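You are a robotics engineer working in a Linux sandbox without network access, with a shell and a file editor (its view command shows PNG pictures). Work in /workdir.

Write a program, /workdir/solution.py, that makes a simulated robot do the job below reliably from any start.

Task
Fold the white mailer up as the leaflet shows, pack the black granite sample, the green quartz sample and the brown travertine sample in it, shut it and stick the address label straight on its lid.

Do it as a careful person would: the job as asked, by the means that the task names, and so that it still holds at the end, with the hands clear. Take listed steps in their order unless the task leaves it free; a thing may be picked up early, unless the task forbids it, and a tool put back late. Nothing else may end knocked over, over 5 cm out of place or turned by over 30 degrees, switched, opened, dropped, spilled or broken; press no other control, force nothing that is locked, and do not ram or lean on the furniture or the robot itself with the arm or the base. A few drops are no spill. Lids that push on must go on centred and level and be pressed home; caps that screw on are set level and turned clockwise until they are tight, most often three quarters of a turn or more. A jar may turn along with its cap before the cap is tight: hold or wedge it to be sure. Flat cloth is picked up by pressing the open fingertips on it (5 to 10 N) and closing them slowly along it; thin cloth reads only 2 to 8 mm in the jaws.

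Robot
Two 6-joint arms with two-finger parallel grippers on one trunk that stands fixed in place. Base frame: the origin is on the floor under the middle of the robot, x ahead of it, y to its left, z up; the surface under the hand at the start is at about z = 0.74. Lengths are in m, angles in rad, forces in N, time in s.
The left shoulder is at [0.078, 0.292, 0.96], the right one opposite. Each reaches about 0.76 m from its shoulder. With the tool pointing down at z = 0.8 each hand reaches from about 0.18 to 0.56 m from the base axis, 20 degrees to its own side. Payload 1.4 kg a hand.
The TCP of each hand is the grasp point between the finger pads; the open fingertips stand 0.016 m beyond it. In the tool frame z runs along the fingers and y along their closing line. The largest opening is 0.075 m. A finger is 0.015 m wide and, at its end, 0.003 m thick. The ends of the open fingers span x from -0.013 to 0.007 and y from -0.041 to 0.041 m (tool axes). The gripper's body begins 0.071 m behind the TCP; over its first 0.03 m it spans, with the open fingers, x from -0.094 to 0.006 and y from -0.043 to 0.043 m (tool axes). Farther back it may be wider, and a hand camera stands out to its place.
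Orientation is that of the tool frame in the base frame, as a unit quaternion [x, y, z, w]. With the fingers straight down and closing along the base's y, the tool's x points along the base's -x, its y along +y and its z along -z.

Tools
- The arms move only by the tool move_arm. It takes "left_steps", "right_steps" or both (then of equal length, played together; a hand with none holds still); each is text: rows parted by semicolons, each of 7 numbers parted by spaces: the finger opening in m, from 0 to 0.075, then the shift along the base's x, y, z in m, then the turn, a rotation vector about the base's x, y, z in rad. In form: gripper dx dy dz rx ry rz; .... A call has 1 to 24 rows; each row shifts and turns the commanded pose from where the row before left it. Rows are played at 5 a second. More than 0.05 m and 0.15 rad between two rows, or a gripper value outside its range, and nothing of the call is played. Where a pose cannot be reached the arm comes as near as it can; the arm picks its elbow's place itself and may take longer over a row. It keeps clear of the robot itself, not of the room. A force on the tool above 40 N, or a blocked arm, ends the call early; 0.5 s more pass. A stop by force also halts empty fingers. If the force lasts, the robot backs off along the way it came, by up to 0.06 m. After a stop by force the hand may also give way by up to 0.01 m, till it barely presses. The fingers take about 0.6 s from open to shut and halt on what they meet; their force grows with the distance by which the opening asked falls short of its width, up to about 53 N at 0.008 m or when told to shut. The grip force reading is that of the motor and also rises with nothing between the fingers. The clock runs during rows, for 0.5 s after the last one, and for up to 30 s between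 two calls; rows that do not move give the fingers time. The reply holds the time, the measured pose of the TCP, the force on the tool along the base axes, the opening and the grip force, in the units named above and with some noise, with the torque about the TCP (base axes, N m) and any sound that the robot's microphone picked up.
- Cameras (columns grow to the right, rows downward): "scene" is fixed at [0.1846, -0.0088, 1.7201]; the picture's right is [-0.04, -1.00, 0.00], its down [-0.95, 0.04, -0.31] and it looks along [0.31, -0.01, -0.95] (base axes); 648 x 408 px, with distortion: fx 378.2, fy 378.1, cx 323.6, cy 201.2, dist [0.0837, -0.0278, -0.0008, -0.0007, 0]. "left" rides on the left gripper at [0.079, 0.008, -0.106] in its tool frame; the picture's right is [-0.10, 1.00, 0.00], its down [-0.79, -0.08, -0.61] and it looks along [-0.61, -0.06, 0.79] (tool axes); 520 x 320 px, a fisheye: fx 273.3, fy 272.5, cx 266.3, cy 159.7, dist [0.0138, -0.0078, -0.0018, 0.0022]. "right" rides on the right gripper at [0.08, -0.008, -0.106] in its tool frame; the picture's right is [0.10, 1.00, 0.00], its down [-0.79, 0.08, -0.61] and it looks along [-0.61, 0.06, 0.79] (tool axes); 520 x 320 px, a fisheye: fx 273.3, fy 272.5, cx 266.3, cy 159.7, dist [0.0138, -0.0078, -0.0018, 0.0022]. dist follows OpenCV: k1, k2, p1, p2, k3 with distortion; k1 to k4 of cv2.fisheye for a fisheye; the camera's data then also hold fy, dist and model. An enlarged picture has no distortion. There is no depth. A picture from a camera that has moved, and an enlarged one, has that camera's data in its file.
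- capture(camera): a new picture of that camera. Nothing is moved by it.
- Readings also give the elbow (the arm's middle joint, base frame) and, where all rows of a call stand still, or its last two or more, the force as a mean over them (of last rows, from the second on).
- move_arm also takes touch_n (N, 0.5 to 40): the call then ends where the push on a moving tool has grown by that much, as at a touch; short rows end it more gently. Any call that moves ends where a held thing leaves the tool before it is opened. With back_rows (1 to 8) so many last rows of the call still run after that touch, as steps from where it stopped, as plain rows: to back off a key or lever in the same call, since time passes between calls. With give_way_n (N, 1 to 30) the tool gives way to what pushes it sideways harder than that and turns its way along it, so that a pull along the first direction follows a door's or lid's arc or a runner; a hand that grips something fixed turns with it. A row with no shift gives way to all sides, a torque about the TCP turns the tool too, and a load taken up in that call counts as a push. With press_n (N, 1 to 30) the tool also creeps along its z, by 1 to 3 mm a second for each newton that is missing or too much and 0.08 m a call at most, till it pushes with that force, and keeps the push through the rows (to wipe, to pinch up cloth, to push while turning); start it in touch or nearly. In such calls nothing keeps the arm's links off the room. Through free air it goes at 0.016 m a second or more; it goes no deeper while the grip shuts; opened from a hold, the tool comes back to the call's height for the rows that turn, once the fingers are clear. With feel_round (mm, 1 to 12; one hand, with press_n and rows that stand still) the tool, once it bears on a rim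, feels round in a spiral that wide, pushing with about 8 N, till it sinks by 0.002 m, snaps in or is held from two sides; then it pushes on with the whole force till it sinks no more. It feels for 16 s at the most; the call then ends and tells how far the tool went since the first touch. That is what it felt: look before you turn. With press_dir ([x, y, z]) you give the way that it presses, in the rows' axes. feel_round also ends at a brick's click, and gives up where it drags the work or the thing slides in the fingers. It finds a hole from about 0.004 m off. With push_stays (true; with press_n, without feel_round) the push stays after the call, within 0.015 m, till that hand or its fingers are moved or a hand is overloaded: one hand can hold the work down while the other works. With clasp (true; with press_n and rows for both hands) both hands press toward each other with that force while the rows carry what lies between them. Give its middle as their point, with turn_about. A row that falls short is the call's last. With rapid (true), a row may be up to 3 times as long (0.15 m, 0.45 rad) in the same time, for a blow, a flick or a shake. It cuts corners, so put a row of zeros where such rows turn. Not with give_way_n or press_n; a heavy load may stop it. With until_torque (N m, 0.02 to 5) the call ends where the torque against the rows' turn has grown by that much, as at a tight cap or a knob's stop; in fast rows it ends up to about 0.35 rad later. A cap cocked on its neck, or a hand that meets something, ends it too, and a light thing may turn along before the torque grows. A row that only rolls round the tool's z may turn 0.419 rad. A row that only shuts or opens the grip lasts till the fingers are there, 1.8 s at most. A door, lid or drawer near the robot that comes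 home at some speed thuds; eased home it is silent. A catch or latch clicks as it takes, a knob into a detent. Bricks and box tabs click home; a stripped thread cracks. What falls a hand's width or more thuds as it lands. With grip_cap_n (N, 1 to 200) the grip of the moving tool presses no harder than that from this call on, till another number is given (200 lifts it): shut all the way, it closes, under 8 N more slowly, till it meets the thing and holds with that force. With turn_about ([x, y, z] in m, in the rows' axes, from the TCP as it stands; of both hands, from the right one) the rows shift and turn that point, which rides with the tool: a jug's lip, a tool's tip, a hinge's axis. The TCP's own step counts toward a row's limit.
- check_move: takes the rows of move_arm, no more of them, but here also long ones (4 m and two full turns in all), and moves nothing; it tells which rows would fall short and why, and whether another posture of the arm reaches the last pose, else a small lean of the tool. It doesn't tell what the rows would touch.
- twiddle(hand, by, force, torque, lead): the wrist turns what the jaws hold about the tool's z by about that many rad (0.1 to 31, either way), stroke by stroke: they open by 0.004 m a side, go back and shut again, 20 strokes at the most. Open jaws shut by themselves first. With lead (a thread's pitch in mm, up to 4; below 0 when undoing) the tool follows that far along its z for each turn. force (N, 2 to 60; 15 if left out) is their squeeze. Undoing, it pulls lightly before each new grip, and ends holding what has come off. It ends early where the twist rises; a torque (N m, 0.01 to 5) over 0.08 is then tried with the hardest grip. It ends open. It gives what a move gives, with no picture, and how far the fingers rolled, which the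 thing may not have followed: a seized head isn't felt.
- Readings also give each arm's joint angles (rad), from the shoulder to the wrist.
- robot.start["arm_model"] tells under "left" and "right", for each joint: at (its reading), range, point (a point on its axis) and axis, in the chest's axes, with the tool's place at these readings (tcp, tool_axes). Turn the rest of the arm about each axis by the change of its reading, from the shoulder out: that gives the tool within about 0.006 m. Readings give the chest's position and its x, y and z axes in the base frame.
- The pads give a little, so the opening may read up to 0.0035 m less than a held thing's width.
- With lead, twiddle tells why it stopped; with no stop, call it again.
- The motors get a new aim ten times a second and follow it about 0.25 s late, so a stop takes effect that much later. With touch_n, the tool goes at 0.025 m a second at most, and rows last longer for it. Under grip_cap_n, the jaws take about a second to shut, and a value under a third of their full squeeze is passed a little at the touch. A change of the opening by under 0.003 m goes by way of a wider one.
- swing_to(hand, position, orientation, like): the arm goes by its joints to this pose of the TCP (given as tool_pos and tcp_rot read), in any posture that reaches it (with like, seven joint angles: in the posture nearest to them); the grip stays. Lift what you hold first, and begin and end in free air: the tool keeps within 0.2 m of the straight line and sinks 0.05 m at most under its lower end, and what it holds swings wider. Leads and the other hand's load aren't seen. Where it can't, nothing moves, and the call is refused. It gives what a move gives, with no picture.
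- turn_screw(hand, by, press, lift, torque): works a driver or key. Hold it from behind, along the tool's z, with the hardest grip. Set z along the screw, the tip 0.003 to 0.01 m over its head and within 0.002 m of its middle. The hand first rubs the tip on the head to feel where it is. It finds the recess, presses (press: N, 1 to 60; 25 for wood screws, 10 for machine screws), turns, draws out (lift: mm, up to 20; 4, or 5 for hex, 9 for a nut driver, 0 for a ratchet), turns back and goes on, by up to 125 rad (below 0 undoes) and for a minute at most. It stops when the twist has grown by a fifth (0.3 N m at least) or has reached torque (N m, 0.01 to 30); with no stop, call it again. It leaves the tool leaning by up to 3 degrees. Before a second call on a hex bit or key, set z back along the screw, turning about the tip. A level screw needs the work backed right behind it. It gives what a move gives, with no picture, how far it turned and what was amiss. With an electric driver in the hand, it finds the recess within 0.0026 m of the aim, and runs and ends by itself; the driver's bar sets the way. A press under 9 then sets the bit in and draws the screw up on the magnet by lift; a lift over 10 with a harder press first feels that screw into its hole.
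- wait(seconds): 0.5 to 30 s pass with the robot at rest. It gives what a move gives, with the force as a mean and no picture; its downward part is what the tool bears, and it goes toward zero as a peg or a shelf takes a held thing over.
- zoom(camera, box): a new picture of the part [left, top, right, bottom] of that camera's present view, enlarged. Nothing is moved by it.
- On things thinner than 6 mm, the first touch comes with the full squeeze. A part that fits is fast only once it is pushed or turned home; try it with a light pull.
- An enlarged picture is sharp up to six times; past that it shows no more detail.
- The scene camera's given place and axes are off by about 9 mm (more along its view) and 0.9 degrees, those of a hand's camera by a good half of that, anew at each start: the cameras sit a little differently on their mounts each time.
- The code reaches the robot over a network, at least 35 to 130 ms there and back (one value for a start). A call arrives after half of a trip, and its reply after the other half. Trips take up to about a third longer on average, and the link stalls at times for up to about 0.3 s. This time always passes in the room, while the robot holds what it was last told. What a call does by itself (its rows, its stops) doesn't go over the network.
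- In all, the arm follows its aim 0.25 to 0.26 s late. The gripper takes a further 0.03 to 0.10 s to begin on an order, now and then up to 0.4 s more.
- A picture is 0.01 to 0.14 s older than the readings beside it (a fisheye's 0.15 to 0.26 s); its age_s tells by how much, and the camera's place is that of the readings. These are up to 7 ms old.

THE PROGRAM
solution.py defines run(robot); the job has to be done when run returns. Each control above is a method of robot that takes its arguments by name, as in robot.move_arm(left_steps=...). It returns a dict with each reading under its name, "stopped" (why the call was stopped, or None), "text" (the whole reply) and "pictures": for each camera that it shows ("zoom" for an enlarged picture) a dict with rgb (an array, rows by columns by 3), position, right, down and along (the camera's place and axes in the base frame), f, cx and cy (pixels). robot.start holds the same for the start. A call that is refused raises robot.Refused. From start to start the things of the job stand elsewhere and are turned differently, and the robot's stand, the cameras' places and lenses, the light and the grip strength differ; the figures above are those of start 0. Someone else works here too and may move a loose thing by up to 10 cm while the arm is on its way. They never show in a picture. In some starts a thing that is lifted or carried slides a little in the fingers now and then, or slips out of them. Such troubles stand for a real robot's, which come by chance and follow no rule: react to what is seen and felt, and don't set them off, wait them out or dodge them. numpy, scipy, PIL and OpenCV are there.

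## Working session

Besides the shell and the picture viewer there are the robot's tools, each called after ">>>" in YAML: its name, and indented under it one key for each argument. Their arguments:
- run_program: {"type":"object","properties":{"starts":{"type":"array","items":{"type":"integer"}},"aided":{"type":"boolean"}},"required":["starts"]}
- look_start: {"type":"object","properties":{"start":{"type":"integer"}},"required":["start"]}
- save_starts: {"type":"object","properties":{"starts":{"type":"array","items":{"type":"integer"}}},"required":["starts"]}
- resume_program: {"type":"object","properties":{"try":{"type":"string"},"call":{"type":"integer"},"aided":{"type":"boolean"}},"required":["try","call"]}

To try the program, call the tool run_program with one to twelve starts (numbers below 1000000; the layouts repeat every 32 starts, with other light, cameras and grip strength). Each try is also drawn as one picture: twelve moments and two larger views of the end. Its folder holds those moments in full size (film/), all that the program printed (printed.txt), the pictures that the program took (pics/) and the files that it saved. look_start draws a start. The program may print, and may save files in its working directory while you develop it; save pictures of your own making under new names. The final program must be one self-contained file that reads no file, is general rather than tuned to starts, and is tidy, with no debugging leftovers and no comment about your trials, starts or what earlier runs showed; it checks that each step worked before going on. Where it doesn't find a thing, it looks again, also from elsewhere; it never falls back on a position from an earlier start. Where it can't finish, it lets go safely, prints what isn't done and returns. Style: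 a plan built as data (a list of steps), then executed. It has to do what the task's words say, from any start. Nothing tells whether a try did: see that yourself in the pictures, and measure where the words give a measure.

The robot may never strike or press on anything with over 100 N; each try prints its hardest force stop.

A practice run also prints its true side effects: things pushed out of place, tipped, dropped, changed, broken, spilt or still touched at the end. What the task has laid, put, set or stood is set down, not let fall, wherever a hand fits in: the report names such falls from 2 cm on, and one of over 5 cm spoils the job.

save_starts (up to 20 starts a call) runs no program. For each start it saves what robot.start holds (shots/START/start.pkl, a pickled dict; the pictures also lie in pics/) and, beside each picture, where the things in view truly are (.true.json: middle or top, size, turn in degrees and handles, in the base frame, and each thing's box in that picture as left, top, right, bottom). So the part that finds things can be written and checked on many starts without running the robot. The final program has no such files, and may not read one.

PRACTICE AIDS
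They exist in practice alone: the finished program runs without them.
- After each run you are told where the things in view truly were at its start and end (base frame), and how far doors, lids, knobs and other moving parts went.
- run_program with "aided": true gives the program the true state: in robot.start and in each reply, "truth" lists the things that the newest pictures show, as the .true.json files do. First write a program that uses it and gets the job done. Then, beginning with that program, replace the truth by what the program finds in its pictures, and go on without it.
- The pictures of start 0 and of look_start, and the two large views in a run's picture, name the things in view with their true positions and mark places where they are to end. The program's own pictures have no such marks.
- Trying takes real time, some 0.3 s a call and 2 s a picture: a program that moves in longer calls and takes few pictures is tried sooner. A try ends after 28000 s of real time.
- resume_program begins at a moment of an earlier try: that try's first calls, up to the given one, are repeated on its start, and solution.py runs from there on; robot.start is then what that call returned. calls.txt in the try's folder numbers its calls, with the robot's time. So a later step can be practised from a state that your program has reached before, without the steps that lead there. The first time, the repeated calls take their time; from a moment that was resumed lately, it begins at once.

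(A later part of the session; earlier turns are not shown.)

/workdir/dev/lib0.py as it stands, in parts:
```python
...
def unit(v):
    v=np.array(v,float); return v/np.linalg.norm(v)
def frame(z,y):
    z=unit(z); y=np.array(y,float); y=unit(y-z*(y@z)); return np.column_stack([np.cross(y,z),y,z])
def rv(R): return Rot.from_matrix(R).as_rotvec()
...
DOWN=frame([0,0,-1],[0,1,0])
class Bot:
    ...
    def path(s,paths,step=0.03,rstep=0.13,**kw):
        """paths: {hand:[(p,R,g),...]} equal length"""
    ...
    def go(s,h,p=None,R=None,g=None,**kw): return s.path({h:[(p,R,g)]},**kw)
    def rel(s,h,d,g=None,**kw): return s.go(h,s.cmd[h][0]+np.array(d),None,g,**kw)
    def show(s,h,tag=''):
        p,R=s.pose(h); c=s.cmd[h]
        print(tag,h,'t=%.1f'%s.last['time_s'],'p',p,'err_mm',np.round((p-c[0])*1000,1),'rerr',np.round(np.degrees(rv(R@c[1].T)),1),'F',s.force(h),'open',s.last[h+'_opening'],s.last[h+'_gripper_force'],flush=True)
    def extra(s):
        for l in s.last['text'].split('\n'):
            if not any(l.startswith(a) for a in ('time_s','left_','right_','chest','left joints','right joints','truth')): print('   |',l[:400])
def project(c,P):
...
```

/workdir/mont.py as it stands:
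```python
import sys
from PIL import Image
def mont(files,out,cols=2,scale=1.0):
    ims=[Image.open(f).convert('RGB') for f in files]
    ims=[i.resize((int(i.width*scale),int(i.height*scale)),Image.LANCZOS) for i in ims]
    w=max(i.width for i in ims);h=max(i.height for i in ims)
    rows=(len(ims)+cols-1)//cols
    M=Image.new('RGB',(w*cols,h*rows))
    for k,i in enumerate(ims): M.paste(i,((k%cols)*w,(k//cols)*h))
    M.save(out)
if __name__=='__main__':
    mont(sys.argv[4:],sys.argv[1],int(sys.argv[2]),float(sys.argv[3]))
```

View /tmp/a.png

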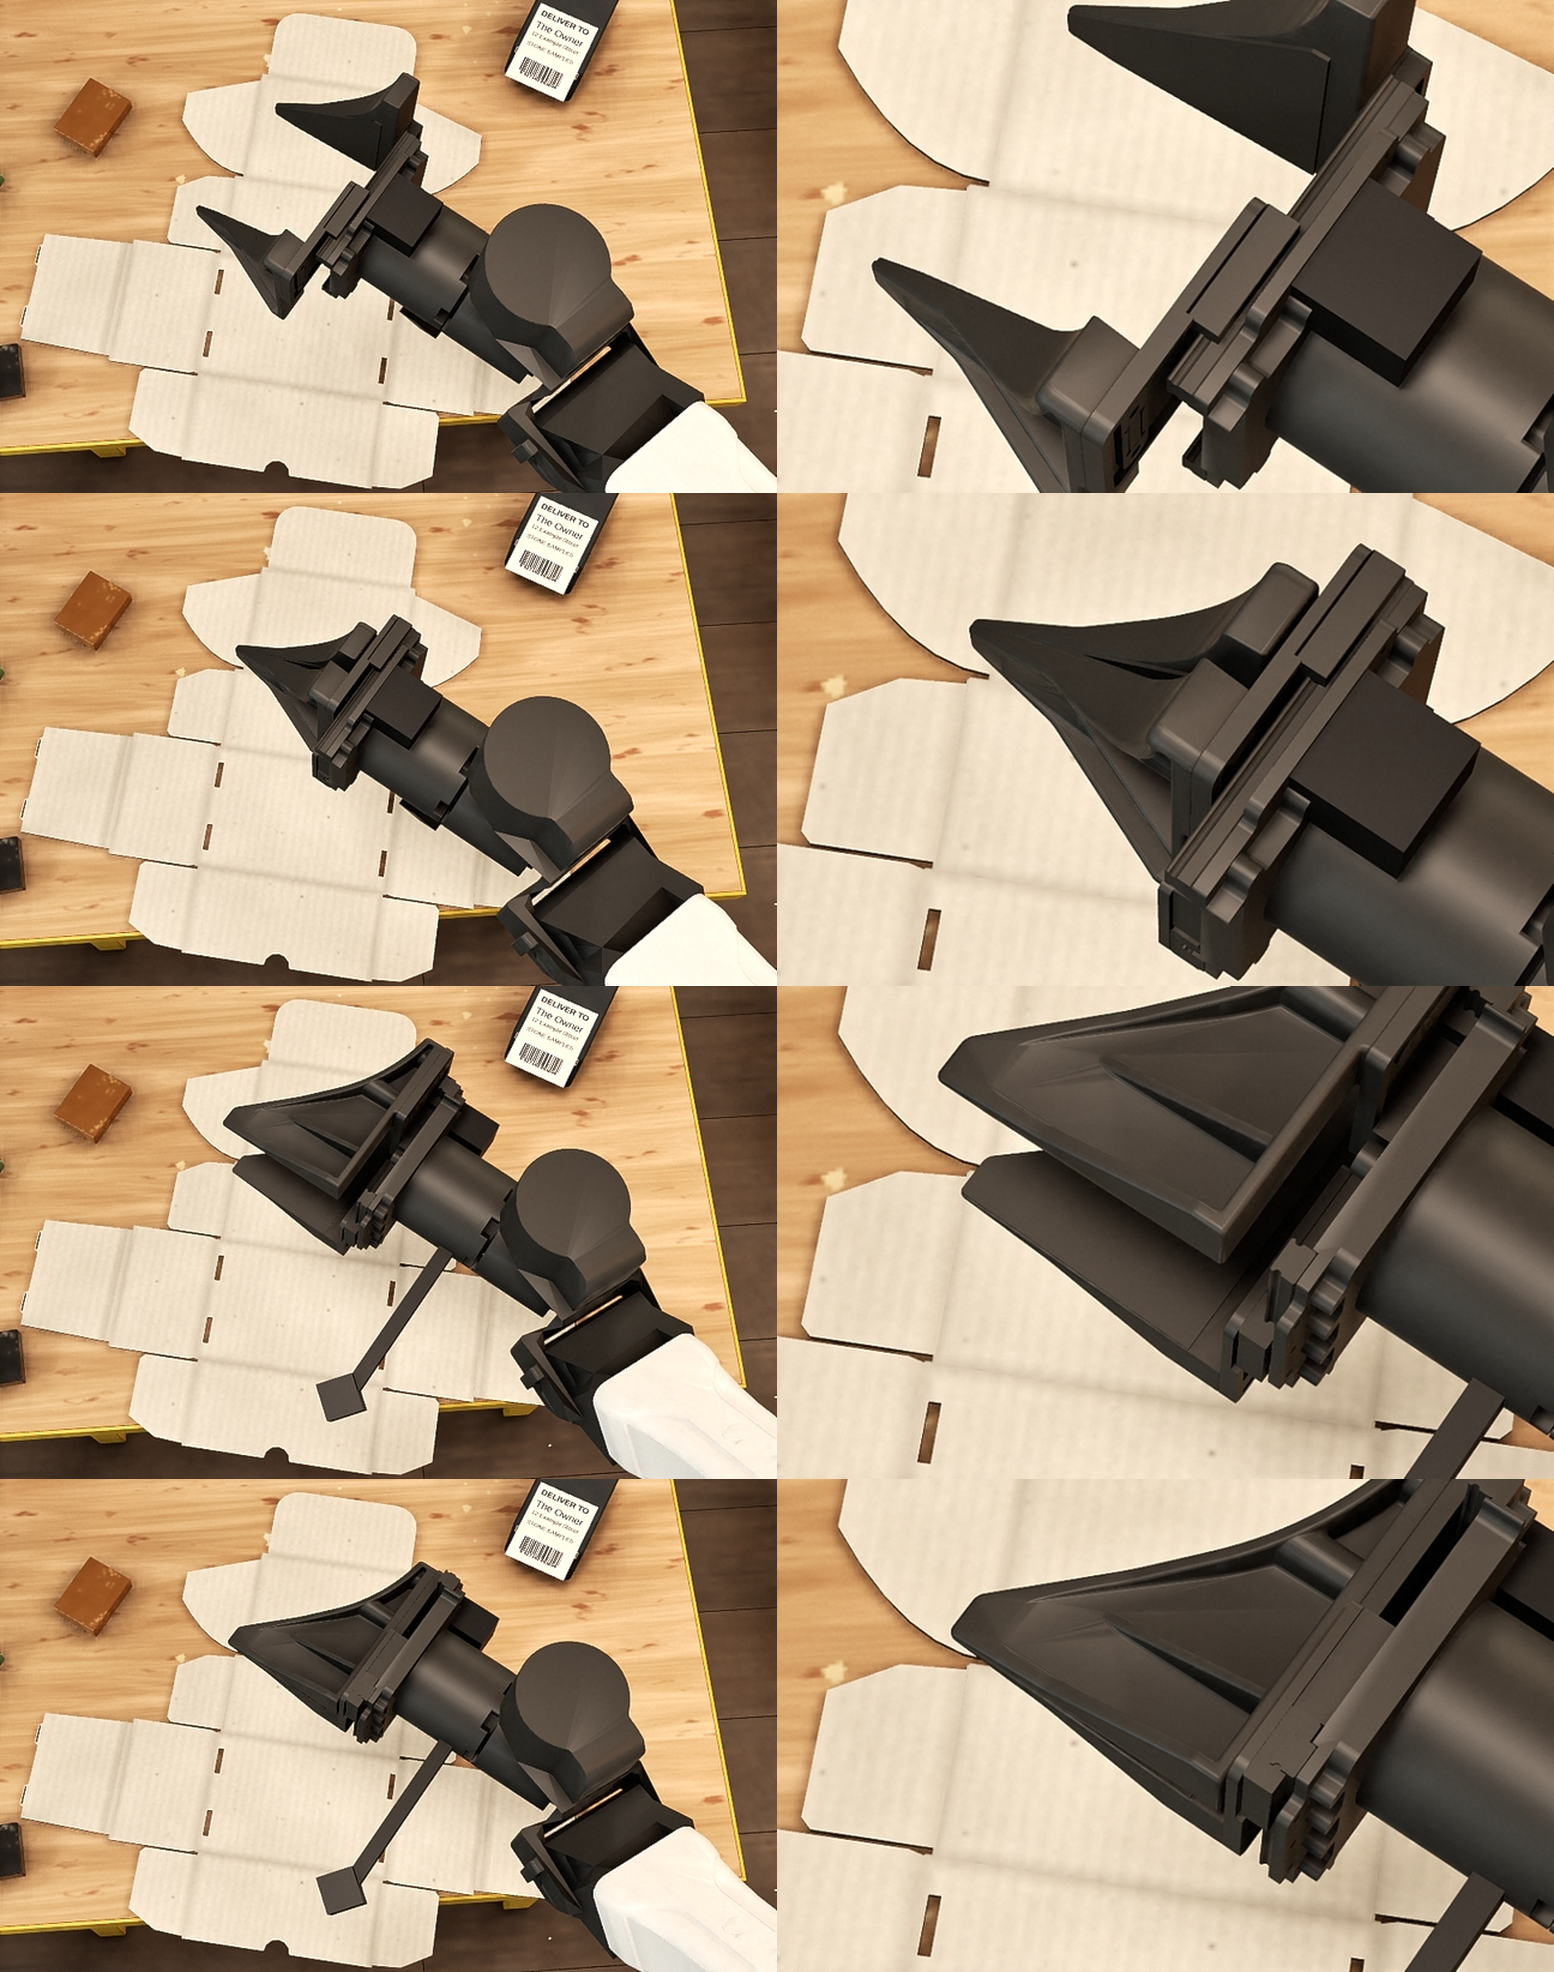

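```bash
cd /workdir; cat > dev/ov.py <<'EOF'
import sys; sys.path.insert(0,'/workdir/dev')
from lib0 import *
from PIL import Image
def load(base):
    c=json.load(open(base+'.json')); c={k:(np.array(v) if isinstance(v,list) else v) for k,v in c.items()}
    c['rgb']=np.array(Image.open(base+'.png').convert('RGB')); return c
def backplane(c,uv,p0,n):
    uv=np.atleast_2d(uv).astype(float)
    x=(uv[:,0]-c['cx'])/c['f']; y=(uv[:,1]-c['cy'])/c.get('fy',c['f'])
    d=x[:,None]*c['right']+y[:,None]*c['down']+c['along']
    t=((p0-c['position'])@n)/(d@n); return c['position']+d*t[:,None]
def rectify(c,o,ex,ey,xr,yr,res):
    xs=np.arange(xr[0],xr[1],res); ys=np.arange(yr[1],yr[0],-res)
    X,Y=np.meshgrid(xs,ys); P=o+X.reshape(-1,1)*ex+Y.reshape(-1,1)*ey
    u=project(c,P).reshape(len(ys),len(xs),2).astype(np.float32)
    return cv2.remap(c['rgb'],u[...,0],u[...,1],cv2.INTER_CUBIC)
def grid(im,xr,yr,res,step=0.01):
    im=im.copy(); ov=im.copy()
    for x in np.arange(np.ceil(xr[0]/step)*step,xr[1],step):
        i=int(round((x-xr[0])/res)); cv2.line(ov,(i,0),(i,im.shape[0]),(0,255,255) if abs(x)>1e-6 else (255,0,0),1)
    for y in np.arange(np.ceil(yr[0]/step)*step,yr[1],step):
        j=int(round((yr[1]-y)/res)); cv2.line(ov,(0,j),(im.shape[1],j),(0,255,255) if abs(y)>1e-6 else (255,0,0),1)
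    return cv2.addWeighted(im,0.7,ov,0.3,0)
EOF
python3 - <<'EOF'
import sys; sys.path.insert(0,'/workdir/dev')
from ov import *
P='runs/003_start0/pics/'
z=unit([0.6,0.8,0]); out=[]
R=frame(z,[-0.8,0.6,0]); o=np.array([0.4187,0.0007,1.0998])
xr=(-0.14,0.04); yr=(-0.07,0.07); res=0.00025
g=lambda im: (255*(im/255.)**0.5).astype(np.uint8)
out.append(grid(g(rectify(load(P+'009_zoom'),o,R[:,2],R[:,1],xr,yr,res)),xr,yr,res))
out.append(grid(g(rectify(load(P+'013_zoom'),o,R[:,2],R[:,1],xr,yr,res)),xr,yr,res))
R=frame(z,[0,0,1]); yr=(-0.11,0.03)
out.append(grid(g(rectify(load(P+'015_zoom'),o-R[:,1]*0.0375,R[:,2],R[:,0],xr,yr,res)),xr,yr,res))
out.append(grid(g(rectify(load(P+'020_zoom'),o,R[:,2],R[:,0],xr,yr,res)),xr,yr,res))
Image.fromarray(np.vstack([np.hstack(out[:2]),np.hstack(out[2:])])).save('/tmp/a.png')
EOF
P=runs/003_start0/pics; python3 mont.py /tmp/b.png 2 1.2 $P/024_right.png $P/025_zoom.png $P/028_right.png $P/029_zoom.png; cat $P/025_zoom.json
```

```text
{"position": [0.3191, -0.058, 0.9273], "right": [-0.1008, 0.9949, 0.0058], "down": [0.7892, 0.0764, 0.6094], "along": [0.6059, 0.066, -0.7928], "f": 490.0, "cx": 274.6, "cy": 259.2, "age_s": 0.235}
```

View /tmp/a.png

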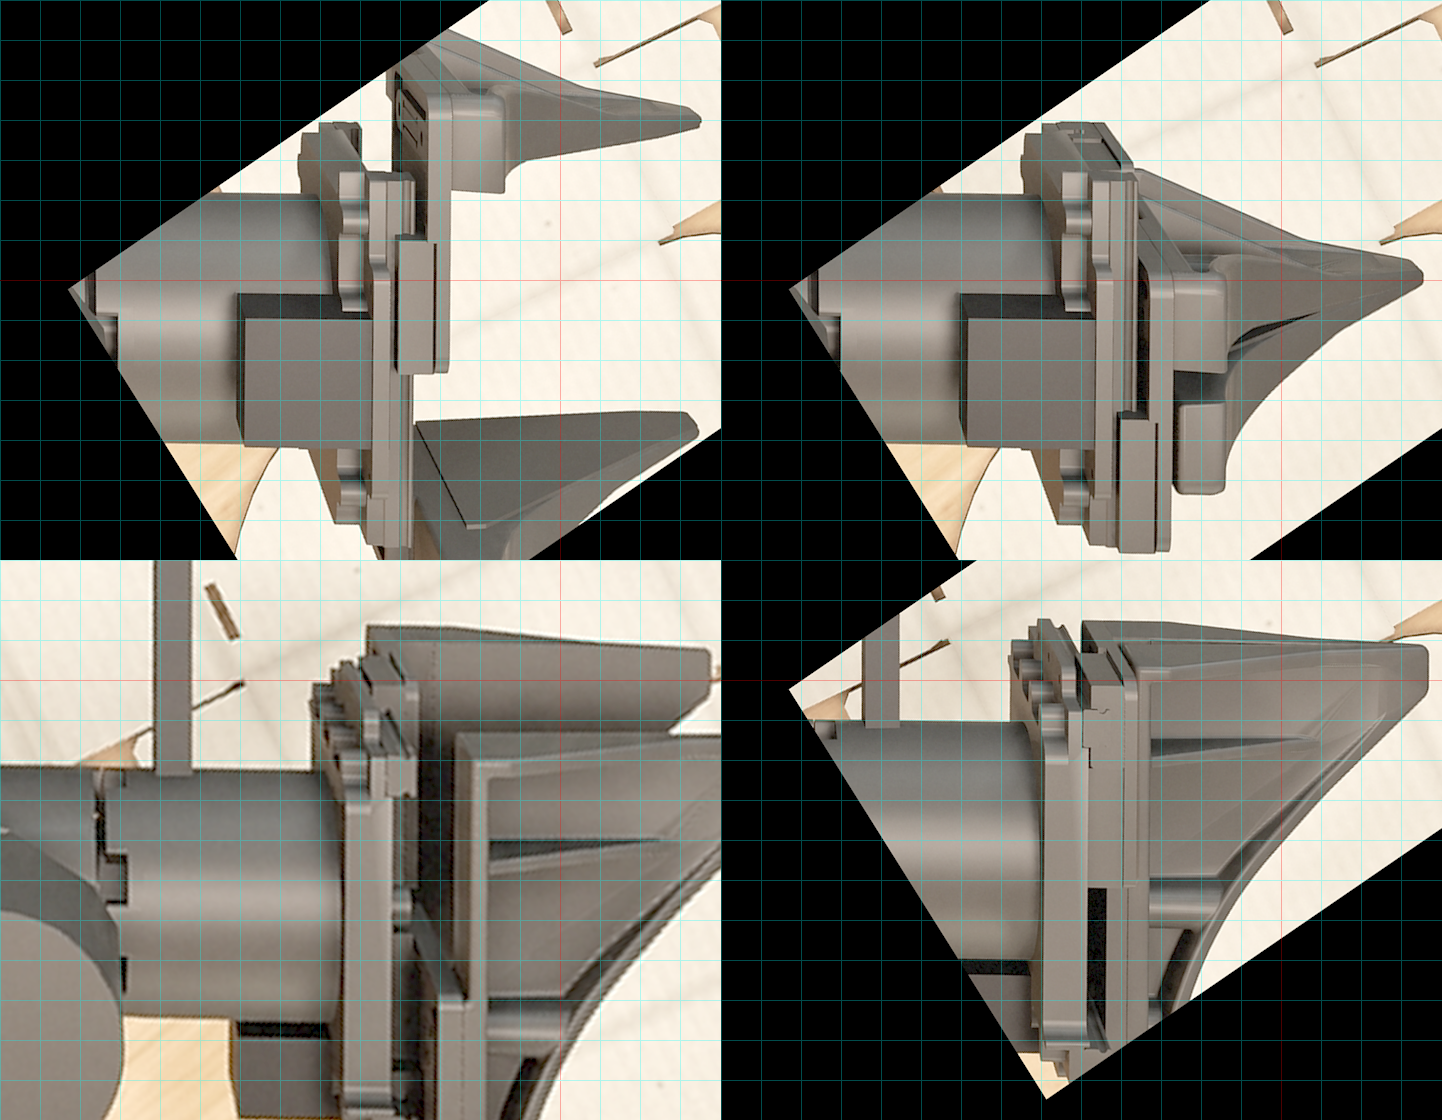

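View /tmp/b.png

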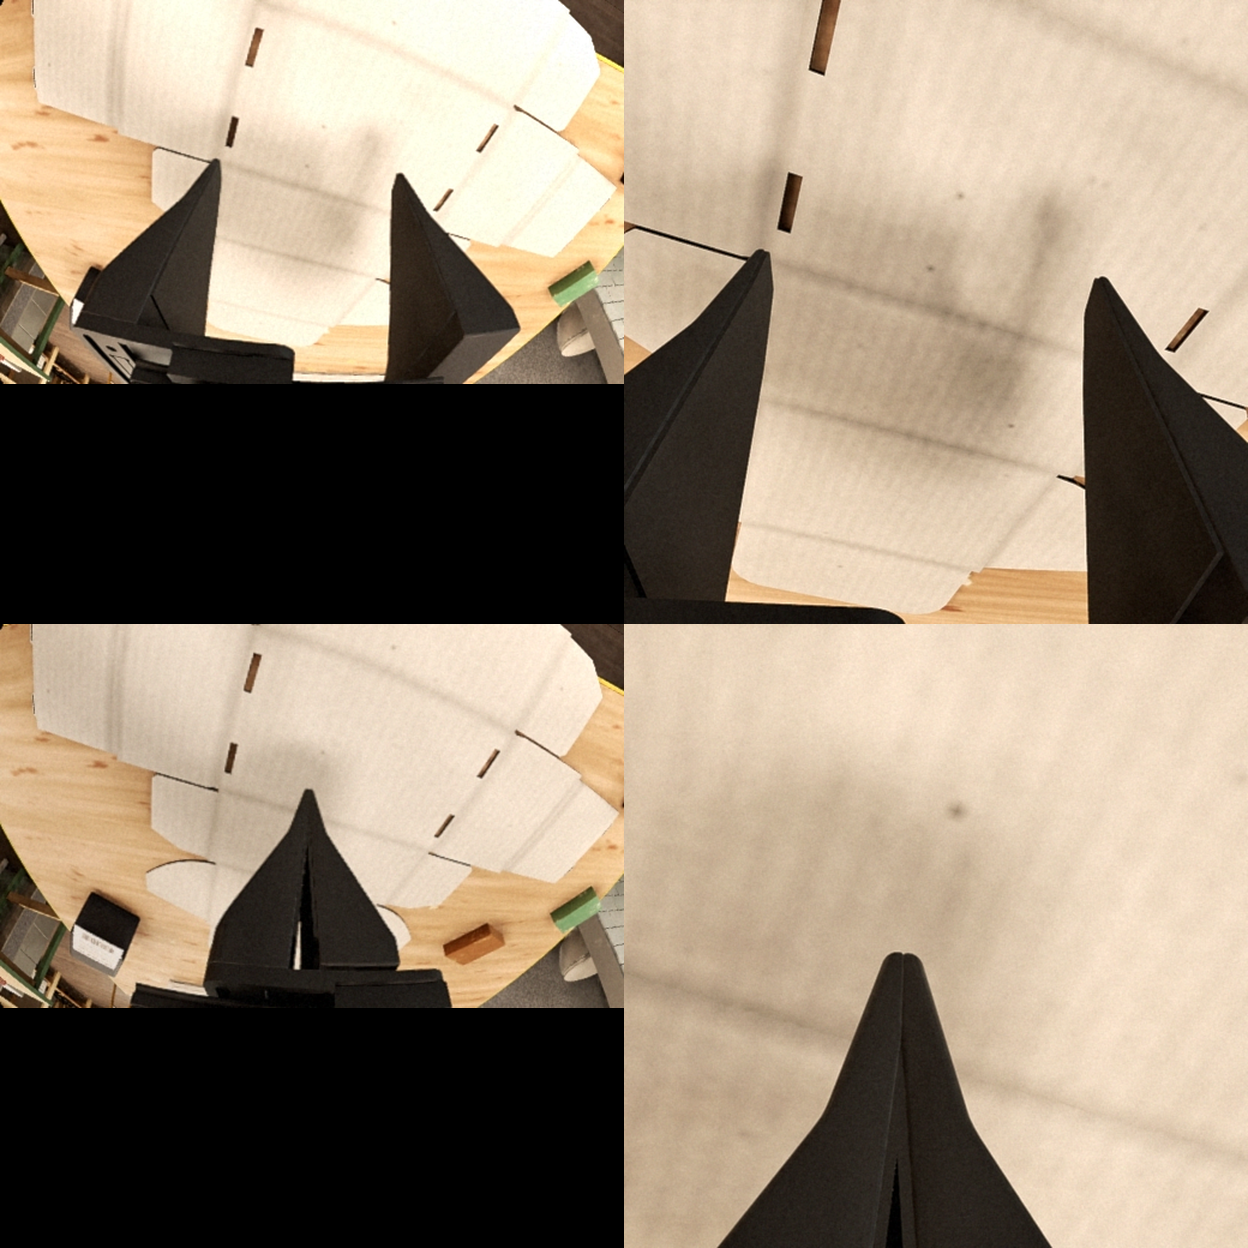

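```bash
cd /workdir; python3 - <<'EOF'
import sys; sys.path.insert(0,'/workdir/dev')
from ov import *
import glob
# true geometry, averaged over starts
acc={}
for s in range(16):
    d={}
    for c in ('scene','left','right'):
        for t in json.load(open(f'shots/{s}/pics/000_{c}.true.json'))['things']: d[t['name']]=t
    m=d['white mailer']; a=np.radians(m['yaw']); R=np.array([[np.cos(a),-np.sin(a)],[np.sin(a),np.cos(a)]]); o=np.array(m['centre'][:2])
    for n,t in d.items():
        if 'moves' in t:
            L=lambda p:(np.array(p[:2])-o)@R*1000
            acc.setdefault(n,[]).append(np.r_[L(t['centre']),L(t['pivot']),L(t['handles'][0]) if 'handles' in t else [np.nan]*2, t['shut_open']])
for n,v in sorted(acc.items()): print(n[13:].ljust(18),len(v),np.round(np.mean(v,0),1))
P='runs/002_start0/pics/'
a=np.radians(-103); ex=np.array([np.cos(a),np.sin(a),0]); ey=np.array([-np.sin(a),np.cos(a),0]); o=np.array([0.411,-0.019,0.743])
xr=(-0.27,0.27); yr=(-0.16,0.34); res=0.00035
im=rectify(load(P+'008_zoom'),o,ex,ey,xr,yr,res)
for k in ('009','010','011'):
    i2=rectify(load(P+k+'_zoom'),o,ex,ey,xr,yr,res); m=cv2.erode((i2.sum(2)>0).astype(np.uint8),np.ones((9,9)))>0; im[m]=i2[m]
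Image.fromarray(im).save('/tmp/blank.png')
Image.fromarray(grid(im,xr,yr,res)).save('/tmp/a.png')
EOF
```

```text
back wall          10 [ 0.2 91.6  0.  54.   nan  nan 90.   0. ]
front wall         14 [ -0.3 -91.2  -0.1 -53.9   nan   nan  90.    0. ]
left back ear      4 [-103.7   90.5  -79.4   92.5 -121.3   86.5   90.     0. ]
left front ear     14 [-104.3  -89.9  -80.2  -92.2 -122.   -86.2   90.     0. ]
left inner wall    11 [-202.1    0.5 -165.1    0.5 -231.5    0.5   90.     0. ]
left lid wing      2 [ -98.1  181.3  -70.4  180.4 -128.6  191.3   90.     0. ]
left outer wall    13 [-121.1    0.2  -83.4    0.2    nan    nan   90.     0. ]
left wall top      11 [-161.8    0.2 -158.3    0.4    nan    nan   90.     0. ]
lid                2 [  0.5 181.4   0.5 128.5   nan   nan  90.    0. ]
right back ear     11 [104.   90.   79.7  92.3 121.9  86.2  90.    0. ]
right front ear    14 [104.  -90.3  79.9 -92.4 121.9 -86.5  90.    0. ]
right inner wall   11 [201.9  -0.2 164.9   0.  231.4  -0.2  90.    0. ]
right lid wing     5 [ 99.7 180.6  72.  179.7 129.9 189.8  90.    0. ]
right outer wall   14 [121.   -0.1  83.2  -0.3   nan   nan  90.    0. ]
right wall top     13 [161.9  -0.2 158.2  -0.1   nan   nan  90.    0. ]
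```

View /tmp/a.png

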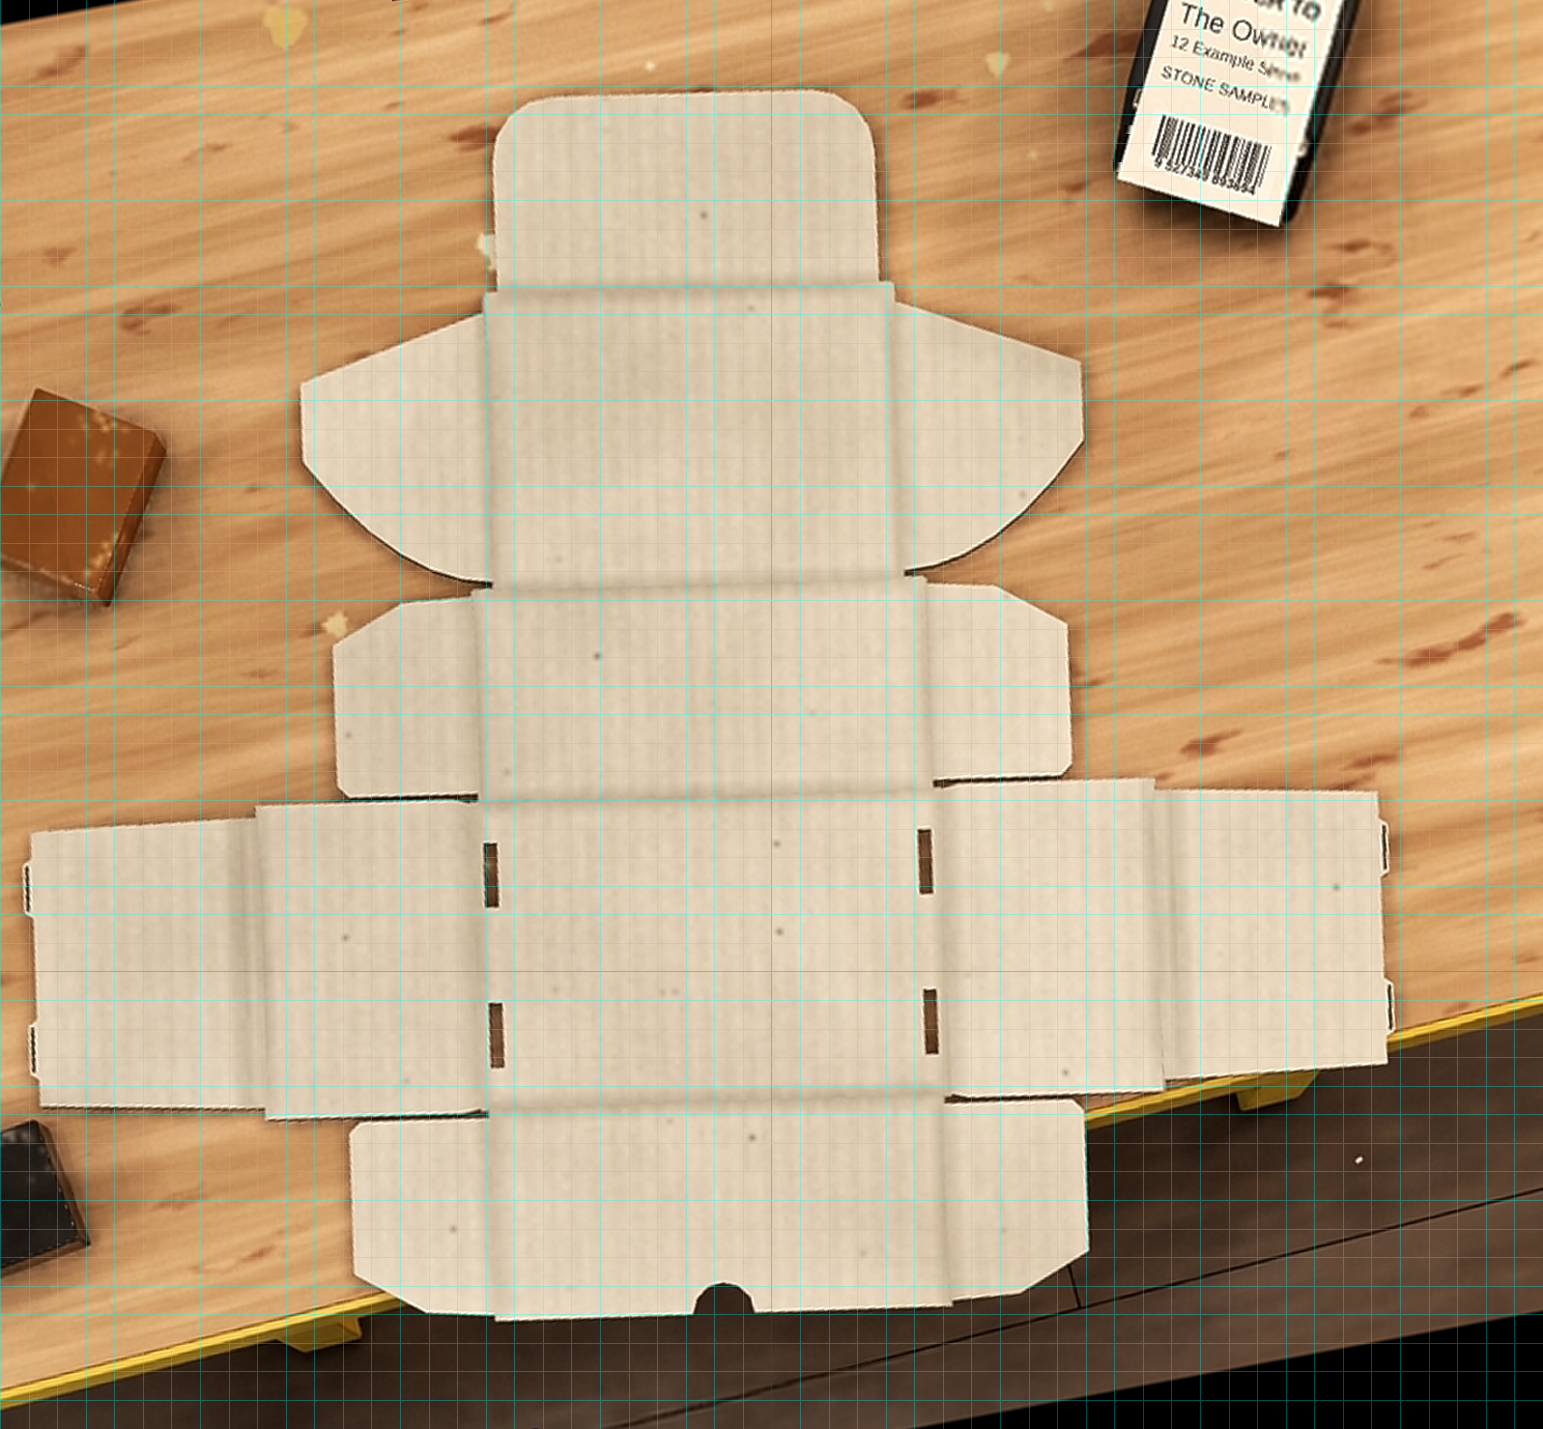

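```bash
cd /workdir; python3 - <<'EOF'
import numpy as np
c=np.array([710.75,948]); a=np.arctan2(14,434.5)
def L(p):
    d=(np.array(p,float)-c)*0.35; d[1]*=-1
    return np.round([d[0]*np.cos(a)+d[1]*np.sin(a),-d[0]*np.sin(a)+d[1]*np.cos(a)],1)
R=dict(flap_top=(820,90),flap_side=(875,160),flap_root=(879,282),lid_c=(893,282),wing0=(895,302),wing1=(1080,362),wing2=(1083,440),wing3=(1020,515),wing4=(970,552),wing5=(905,572),bw=(926,577),ear0=(927,583),ear1=(995,586),ear2=(1067,624),ear3=(1071,765),ear4=(1062,774),ear5=(934,780),ow0=(960,783),ow1=(1154,778),iw0=(1155,790),iw1=(1377,792),tab0=(1387,822),tab1=(1389,872),tab2=(1392,984),tab3=(1394,1030),iw2=(1387,1063),iw3=(1165,1080),ow2=(1164,1091),fe5=(946,1101),fe4=(1074,1100),fe3=(1083,1108),fe2=(1088,1250),fe1=(1020,1294),fe0=(952,1300),fw=(952,1305),n0=(753,1312),n1=(722,1283),n2=(694,1314),
l_fw=(495,1321),l_fe2=(354,1274),l_iw2=(40,1106),l_iw1=(31,832),l_ear2=(333,646),l_wing2=(303,461),l_wing1=(301,383),l_lid=(483,293),l_flap=(493,170),l_top=(545,98))
for k,p in R.items(): print(k,L(p),end='; ')
EOF
```

```text
flap_top [ 47.9 298.9]; flap_side [ 66.3 273.8]; flap_root [ 66.4 231.1]; lid_c [ 71.3 230.9]; wing0 [ 71.7 223.9]; wing1 [135.8 200.8]; wing2 [135.9 173.5]; wing3 [113.1 148. ]; wing4 [ 95.2 135.6]; wing5 [ 72.2 129.3]; bw [ 79.5 127.4]; ear0 [ 79.8 125.2]; ear1 [103.5 123.4]; ear2 [128.3 109.3]; ear3 [128.1  60. ]; ear4 [124.8  56.9]; ear5 [80.  56.3]; ow0 [89.1 54.9]; ow1 [157.   54.5]; iw0 [157.2  50.3]; iw1 [234.8  47.1]; tab0 [238.   36.5]; tab1 [238.1  18.9]; tab2 [237.9 -20.3]; tab3 [238.1 -36.4]; iw2 [235.3 -47.9]; iw3 [157.4 -51.3]; ow2 [156.9 -55.1]; fe5 [ 80.6 -56.2]; fe4 [125.4 -57.3]; fe3 [128.4 -60.2]; fe2 [ 128.6 -109.9]; fe1 [ 104.3 -124.5]; fe0 [  80.4 -125.9]; fw [  80.4 -127.6]; n0 [  10.7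 -127.8]; n1 [   0.2 -117.3]; n2 [ -10.  -127.8]; l_fw [ -79.7 -128.1]; l_fe2 [-128.5 -110. ]; l_iw2 [-236.4  -47.7]; l_iw1 [-236.5   48.2]; l_ear2 [-128.7  109.9]; l_wing2 [-137.1  175. ]; l_wing1 [-137.   202.3]; l_lid [-72.3 231.7]; l_flap [-67.4 274.6]; l_top [-48.4 299.2]; 
```

```bash
cd /workdir; pip list 2>/dev/null | head -30
cat > dev/kin.py <<'EOF'
from lib0 import *
class Kin:
    def __init__(s,start,h):
        m=start['arm_model'][h]; k=[0,1,3,4,5,6]; s.k=k
        s.at=np.array(m['at'])[k]; s.lim=np.array(m['range'])[k]
        s.pt=np.array(m['point'])[k]+start['chest position']; s.ax=np.array([unit(a) for a in np.array(m['axis'])[k]])
        s.tcp=np.array(m['tcp'])+start['chest position']
        A=np.array(m['tool_axes']).T; u,_,vt=np.linalg.svd(A); s.R0=u@vt
        s.K=[np.array([[0,-a[2],a[1]],[a[2],0,-a[0]],[-a[1],a[0],0]]) for a in s.ax]; s.K2=[k@k for k in s.K]
    def fk(s,q):
        R=np.eye(3); t=np.zeros(3); P=np.zeros((6,3)); A=np.zeros((6,3))
        for i in range(6):
            P[i]=R@s.pt[i]+t; A[i]=R@s.ax[i]; d=q[i]-s.at[i]
            Q=np.eye(3)+np.sin(d)*s.K[i]+(1-np.cos(d))*s.K2[i]
            R=R@Q; t=P[i]-R@s.pt[i]
        return R@s.tcp+t,R@s.R0,P,A
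    def ik(s,p,R,q=None,it=40):
        q=np.array(s.at if q is None else q,float)
        for _ in range(it):
            p1,R1,P,A=s.fk(q); e=np.r_[p-p1,0.2*rv(R@R1.T)]
            if np.abs(e).max()<2e-5: break
            J=np.vstack([np.cross(A,p1-P).T,0.2*A.T])
            dq=J.T@np.linalg.solve(J@J.T+1e-4*np.eye(6),e); dq*=min(1,0.5/np.abs(dq).max())
            q=np.clip(q+dq,s.lim[:,0],s.lim[:,1])
        return q,np.linalg.norm(e)
EOF
python3 - <<'EOF'
import sys; sys.path.insert(0,'/workdir/dev')
from kin import *
st=pickle.load(open('shots/0/start.pkl','rb'))
for h in ('left','right'):
    k=Kin(st,h); p,R,P,A=k.fk(np.array([0,0,np.pi/2,0,np.pi/2,0])); print(h,p,R,P,A,sep='\n')
k=Kin(st,'right'); print(k.ik(np.array([0.42,0,1.1]),frame([.6,.8,0],[0,0,1])))
EOF
```

```text
left
[0.5653 0.3001 1.2399]
[[ 0.     -0.0001  1.    ]
 [ 0.      1.      0.0001]
 [-1.      0.      0.    ]]
[[0.06   0.3    0.9191]
 [0.08   0.3    0.96  ]
 [0.08   0.3    1.224 ]
 [0.325  0.3    1.284 ]
 [0.3989 0.3    1.3235]
 [0.4343 0.3    1.2839]]
[[ 0.      0.     -1.    ]
 [-0.0001  1.      0.    ]
 [-0.0001  1.      0.    ]
 [-0.0001  1.     -0.    ]
 [ 0.0001  0.      1.    ]
 [-1.     -0.0001 -0.    ]]
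right
[ 0.5653 -0.3001  1.24  ]
[[-0.0001  0.0001  1.    ]
 [-0.0001  1.     -0.0001]
 [-1.     -0.0001 -0.0001]]
[[ 0.06   -0.3     0.9191]
 [ 0.0799 -0.3     0.96  ]
 [ 0.08   -0.3     1.224 ]
 [ 0.325  -0.3     1.284 ]
 [ 0.399  -0.3001  1.3235]
 [ 0.4343 -0.3001  1.284 ]]
[[ 0.      0.      1.    ]
 [ 0.0001  1.      0.    ]
 [ 0.0001  1.     -0.    ]
 [ 0.0001  1.     -0.    ]
 [-0.     -0.0001 -1.    ]
 [ 1.     -0.0001 -0.0001]]
(array([ 0.4443,  0.0506,  2.2727, -0.7526,  1.0877,  1.5709]), np.float64(1.0755368480467613e-05))
```

```bash
cd /workdir; cat > dev/xp.py <<'EOF'
from kin import *
TIP=0.016
class Box:
    def __init__(s,c,yaw):
        a=np.radians(yaw); s.R=np.array([[np.cos(a),-np.sin(a),0],[np.sin(a),np.cos(a),0],[0,0,1]]); s.o=np.array([c[0],c[1],0.74])
    def w(s,p): return s.o+s.R@(np.array(p,float)/1000)
    def l(s,P): return (np.array(P)-s.o)@s.R*1000
    def pose(s,tip,z,y):
        R=s.R@frame(z,y); return s.w(tip)-R[:,2]*TIP,R
def truth(r): return {t['name'].replace('white mailer ',''):t for t in r.get('truth',[])}
def tbox(r):
    m=truth(r)['white mailer']; return Box(m['centre'],m['yaw'])
def short(n): return ''.join(w[0] for w in n.split()).upper()
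def ang(r,tag=''):
    T=truth(r); m=T.get('white mailer')
    print('  ',tag,'t=%.0f'%r['time_s'],'box',m and (m['centre'],m['yaw'],m['tilt']),' '.join('%s=%.0f'%(short(n),t['now']) for n,t in sorted(T.items()) if 'now' in t),flush=True)
def zdir(az,tilt):
    a,t=np.radians(az),np.radians(tilt); return np.array([np.cos(a)*np.sin(t),np.sin(a)*np.sin(t),-np.cos(t)])
def hd(az):
    a=np.radians(az); return np.array([np.cos(a),np.sin(a),0])
def park(b): b.path({'left':[([0.25,0.42,1.0],DOWN,None)],'right':[([0.25,-0.42,1.0],DOWN,None)]})
EOF
cat > solution.py <<'EOF'
import sys; sys.path.insert(0,'/workdir/dev')
from xp import *
def run(robot):
    b=Bot(robot); cam=robot.start['pictures']['scene']; B=tbox(robot.start); ang(robot.start)
    # holder
    z=zdir(30,30); y=hd(120)
    b.go('left',*B.pose([-20,10,60],z,y),0.0); b.show('left')
    b.go('left',*B.pose([-20,10,-10],z,y),touch_n=7); b.show('left'); b.rel('left',[0,0,-0.005]); b.show('left')
    # right: single finger, inner face as ramp
    z=zdir(180,35); y=hd(180)
    R=B.R@frame(z,y)
    def P(t): # lower finger tip (at -y side)
        p,R=B.pose(t,z,y); return p+R[:,1]*0.02,R
    b.go('right',*P([255,0,60]),0.04); b.show('right'); b.extra()
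    b.go('right',*P([255,0,-15]),touch_n=6); b.show('right')
    p0=b.pose('right')[0]; h=(p0-P([255,0,0])[0])[2]*1000; print('table at',h)
    for t in ([245,0,h-0.5],[240,0,h-0.5],[236,0,h-.5],[232,0,h-.5],[232,0,h+2],[232,0,h+5],[231,0,h+10],[229,0,h+20],[220,0,h+30]):
        b.go('right',*P(t),step=0.002); b.show('right',str(t)); ang(b.last)
        if t[2]>h+4 or t[0]==232 and t[2]<h: ang(robot.capture(camera='right'))
EOF
```

```text
(no output)
```

>>> run_program:
  starts: [1]
  aided: true

```text
start 1: the program crashed; ended at 17 s after 10 calls; force stops 0; side effects: sample box is still touched; sample box right inner is still touched; picture: runs/004_start1/film.png
truly, at the start (base frame, m): white mailer middle [0.44, -0.08, 0.741], turned -91.0 degrees; black granite sample middle [0.38, 0.201, 0.748], turned -114.0 degrees; white mailer inside top [0.444, -0.08, 0.743], turned -91.0 degrees; green quartz sample middle [0.598, 0.092, 0.748], turned 153.0 degrees; brown travertine sample middle [0.731, 0.086, 0.748], turned -79.0 degrees; address label middle [0.581, -0.359, 0.8], turned -109.0 degrees; white mailer right front ear middle [0.348, -0.182, 0.741], turned to -0.0 degrees (shut 90.0, open 0.0); white mailer right outer wall middle [0.438, -0.201, 0.741], turned to -0.0 degrees (shut 90.0, open 0.0); white mailer front wall middle [0.349, -0.078, 0.741], turned to -0.0 degrees (shut 90.0, open 0.0); white mailer right wall top middle [0.437, -0.242, 0.741], turned to 0.0 degrees (shut 90.0, open 0.0); white mailer right inner wall middle [0.436, -0.282, 0.741], turned to 0.0 degrees (shut 90.0, open 0.0); white mailer left front ear middle [0.352, 0.026, 0.741], turned to -0.0 degrees (shut 90.0, open 0.0); white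 mailer left inner wall middle [0.444, 0.122, 0.741], turned to 0.0 degrees (shut 90.0, open 0.0); white mailer right back ear middle [0.528, -0.186, 0.741], turned to 0.0 degrees (shut 90.0, open 0.0); white mailer left wall top middle [0.443, 0.082, 0.741], turned to 0.0 degrees (shut 90.0, open 0.0); white mailer left outer wall middle [0.442, 0.041, 0.741], turned to -0.0 degrees (shut 90.0, open 0.0)
truly, at the end (base frame, m): white mailer middle [0.44, -0.079, 0.741], turned -91.0 degrees; black granite sample middle [0.38, 0.201, 0.748], turned -114.0 degrees; white mailer inside top [0.444, -0.079, 0.743], turned -91.0 degrees; green quartz sample middle [0.598, 0.092, 0.748], turned 153.0 degrees; brown travertine sample middle [0.731, 0.086, 0.748], turned -79.0 degrees; address label middle [0.581, -0.359, 0.8], turned -109.0 degrees; white mailer right inner wall middle [0.435, -0.281, 0.742], turned to 0.0 degrees (shut 90.0, open 0.0); white mailer right wall top middle [0.436, -0.241, 0.742], turned to -0.0 degrees (shut 90.0, open 0.0); white mailer left outer wall middle [0.443, 0.042, 0.742], turned to 0.0 degrees (shut 90.0, open 0.0); white mailer back wall middle [0.532, -0.081, 0.742], turned to 0.0 degrees (shut 90.0, open 0.0); white mailer left back ear middle [0.533, 0.023, 0.742], turned to 0.0 degrees (shut 90.0, open 0.0); white mailer front wall middle [0.349, -0.077, 0.742], turned to 0.0 degrees (shut 90.0, open 0.0); white mailer right outer wall middle [0.437, -0.2, 0.742], turned to 0.0 degrees (shut 90.0, open 0.0); white mailer left front ear middle [0.353, 0.027, 0.742], turned to 0.0 degrees (shut 90.0, open 0.0); white mailer left wall top middle [0.444, 0.083, 0.742], turned to -0.0 degrees (shut 90.0, open 0.0); white mailer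 right back ear middle [0.528, -0.185, 0.742], turned to 0.0 degrees (shut 90.0, open 0.0)
truly, parts that move: white mailer right front ear turns from 90 (shut) to 0 (open) degrees: -0 at the start, -0 to -0 on the way, -0 at the end; white mailer right outer wall turns from 90 (shut) to 0 (open) degrees: -0 at the start, -0 to -0 on the way, 0 at the end; white mailer front wall turns from 90 (shut) to 0 (open) degrees: -0 at the start, -0 to -0 on the way, 0 at the end; white mailer right wall top turns from 90 (shut) to 0 (open) degrees: 0 at the start, 0 to 0 on the way, -0 at the end; white mailer right inner wall turns from 90 (shut) to 0 (open) degrees: 0 at the start, 0 to 0 on the way, 0 at the end; white mailer left front ear turns from 90 (shut) to 0 (open) degrees: -0 at the start, -0 to -0 on the way, 0 at the end; white mailer left inner wall turns from 90 (shut) to 0 (open) degrees: 0 at the start, 0 to 0 on the way, -0 at the end; white mailer right back ear turns from 90 (shut) to 0 (open) degrees: 0 at the start, 0 to 0 on the way, 0 at the end
ies on the row's line, as far along as the tool got
 left t=5.5 p [ 0.4478 -0.0521  0.7675] err_mm [0. 0. 0.] rerr [0. 0. 0.] F [-0.7  0.4  2.8] open 0.0 35.3
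 left t=6.2 p [ 0.4466 -0.0525  0.7663] err_mm [-1.2 -0.4  3.8] rerr [ 0.  -0.  -0.1] F [-0.6  1.3  8.3] open 0.0 34.9
 right t=8.4 p [ 0.4372 -0.3286  0.8248] err_mm [ 1.5 -0.8  0.2] rerr [-0.3  0.1 -0.3] F [-4.2  1.7  0.4] open 0.04 0.1
STOP stopped in row 3 (right hand): the force on the tool changed by as much as was asked; the commanded pose now lies on the row's line, as far along as the tool got
 right t=11.8 p [ 0.4357 -0.3286  0.7655] err_mm [0. 0. 0.] rerr [0. 0. 0.] F [ 2.5 -1.4  1.4] open 0.04 0.1
table at 0.9220385643551321
[245, 0, np.float64(0.4220385643551321)] right t=13.7 p [ 0.4357 -0.3213  0.765 ] err_mm [-0.1 -3.5  0. ] rerr [-0.9 -0.7  0.4] F [ 4.3 -4.9  4. ] open 0.04 0.1
    t=14 box ([0.44, -0.08, 0.741], -91.0, 0) BW=0 FW=0 LBE=0 LFE=0 LOW=0 LWT=-0 RBE=0 RIW=-0 ROW=0 RWT=-0
[240, 0, np.float64(0.4220385643551321)] right t=14.8 p [ 0.4353 -0.3181  0.7649] err_mm [-0.6 -5.3 -0.1] rerr [-1.2 -0.8  0.5] F [ 1.7 -6.9  5.7] open 0.04 0.4
    t=15 box ([0.44, -0.08, 0.741], -91.0, 0) BW=0 FW=0 LBE=0 LFE=0 LOW=0 LWT=-0 RBE=0 RIW=-0 ROW=0 RWT=-0
[236, 0, np.float64(0.4220385643551321)] right t=15.8 p [ 0.4356 -0.3103  0.7648] err_mm [-0.4 -1.5 -0.2] rerr [-0.6 -0.5  0.6] F [-1.4 -1.4  3.7] open 0.04 0.3
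    t=16 box ([0.44, -0.08, 0.741], -91.0, 0) BW=0 FW=0 LBE=0 LFE=0 LOW=0 LWT=-0 RBE=0 RIW=-0 ROW=0 RWT=-0
[232, 0, np.float64(0.4220385643551321)] right t=16.7 p [ 0.4352 -0.3077  0.7649] err_mm [-0.9 -2.9 -0.1] rerr [-0.6 -0.3  0.5] F [ 1.6 -4.6  4.3] open 0.04 0.2
    t=17 box ([0.44, -0.079, 0.741], -91.0, 0) BW=0 FW=0 LBE=0 LFE=0 LOW=0 LWT=-0 RBE=0 RIW=0 ROW=0 RWT=-0
Traceback (most recent call last):
  File "solution.py", line 19, in run
    if t[2]>h+4 or t[0]==232 and t[2]<h: ang(robot.capture(camera='right'))
                                         ~~~^^^^^^^^^^^^^^^^^^^^^^^^^^^^^^^
  File "/workdir/dev/xp.py", line 16, in ang
    print('  ',tag,'t=%.0f'%r['time_s'],'box',m and (m['centre'],m['yaw'],m['tilt']),' '.join('%s=%.0f'%(short(n),t['now']) for n,t in sorted(T.items()) if 'now' in t),flush=True)
                            ~^^^^^^^^^^
KeyError: 'time_s'
```

```bash
cd /workdir; sed -i "s/'t=%.0f'%r\['time_s'\]/'t=%.0f'%r.get('time_s',-1)/" dev/xp.py; cat > solution.py <<'EOF'
import sys; sys.path.insert(0,'/workdir/dev')
from xp import *
def run(robot):
    sys.stdout=open('log.txt','w')
    b=Bot(robot); cam=robot.start['pictures']['scene']; B=tbox(robot.start); ang(robot.start)
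    z=zdir(30,30); y=hd(120)
    b.go('left',*B.pose([-20,10,60],z,y),0.0); b.show('left')
    b.go('left',*B.pose([-20,10,-10],z,y),touch_n=7); b.show('left'); b.rel('left',[0,0,-0.008]); b.show('left')
    z=zdir(180,35); y=hd(180)
    def P(t):
        p,R=B.pose(t,z,y); return p+R[:,1]*0.02,R
    b.go('right',*P([255,0,60]),0.04); b.show('right'); b.extra()
    b.go('right',*P([255,0,-15]),touch_n=6); b.show('right')
    p0=b.pose('right')[0]; h=(p0-P([255,0,0])[0])[2]*1000; print('table at',h)
    for t in ([240,0,h+0.5],[234,0,h+.5],[229,0,h+.5],[229,0,h+3],[229,0,h+6],[229,0,h+10],[227,0,h+20],[220,0,h+30],[200,0,h+50]):
        b.go('right',*P(t),step=0.002); b.show('right',str(np.round(t))); ang(b.last)
        if t[0]<230: robot.zoom(camera='right',box=[130,60,390,240])
EOF
```

```text
(no output)
```

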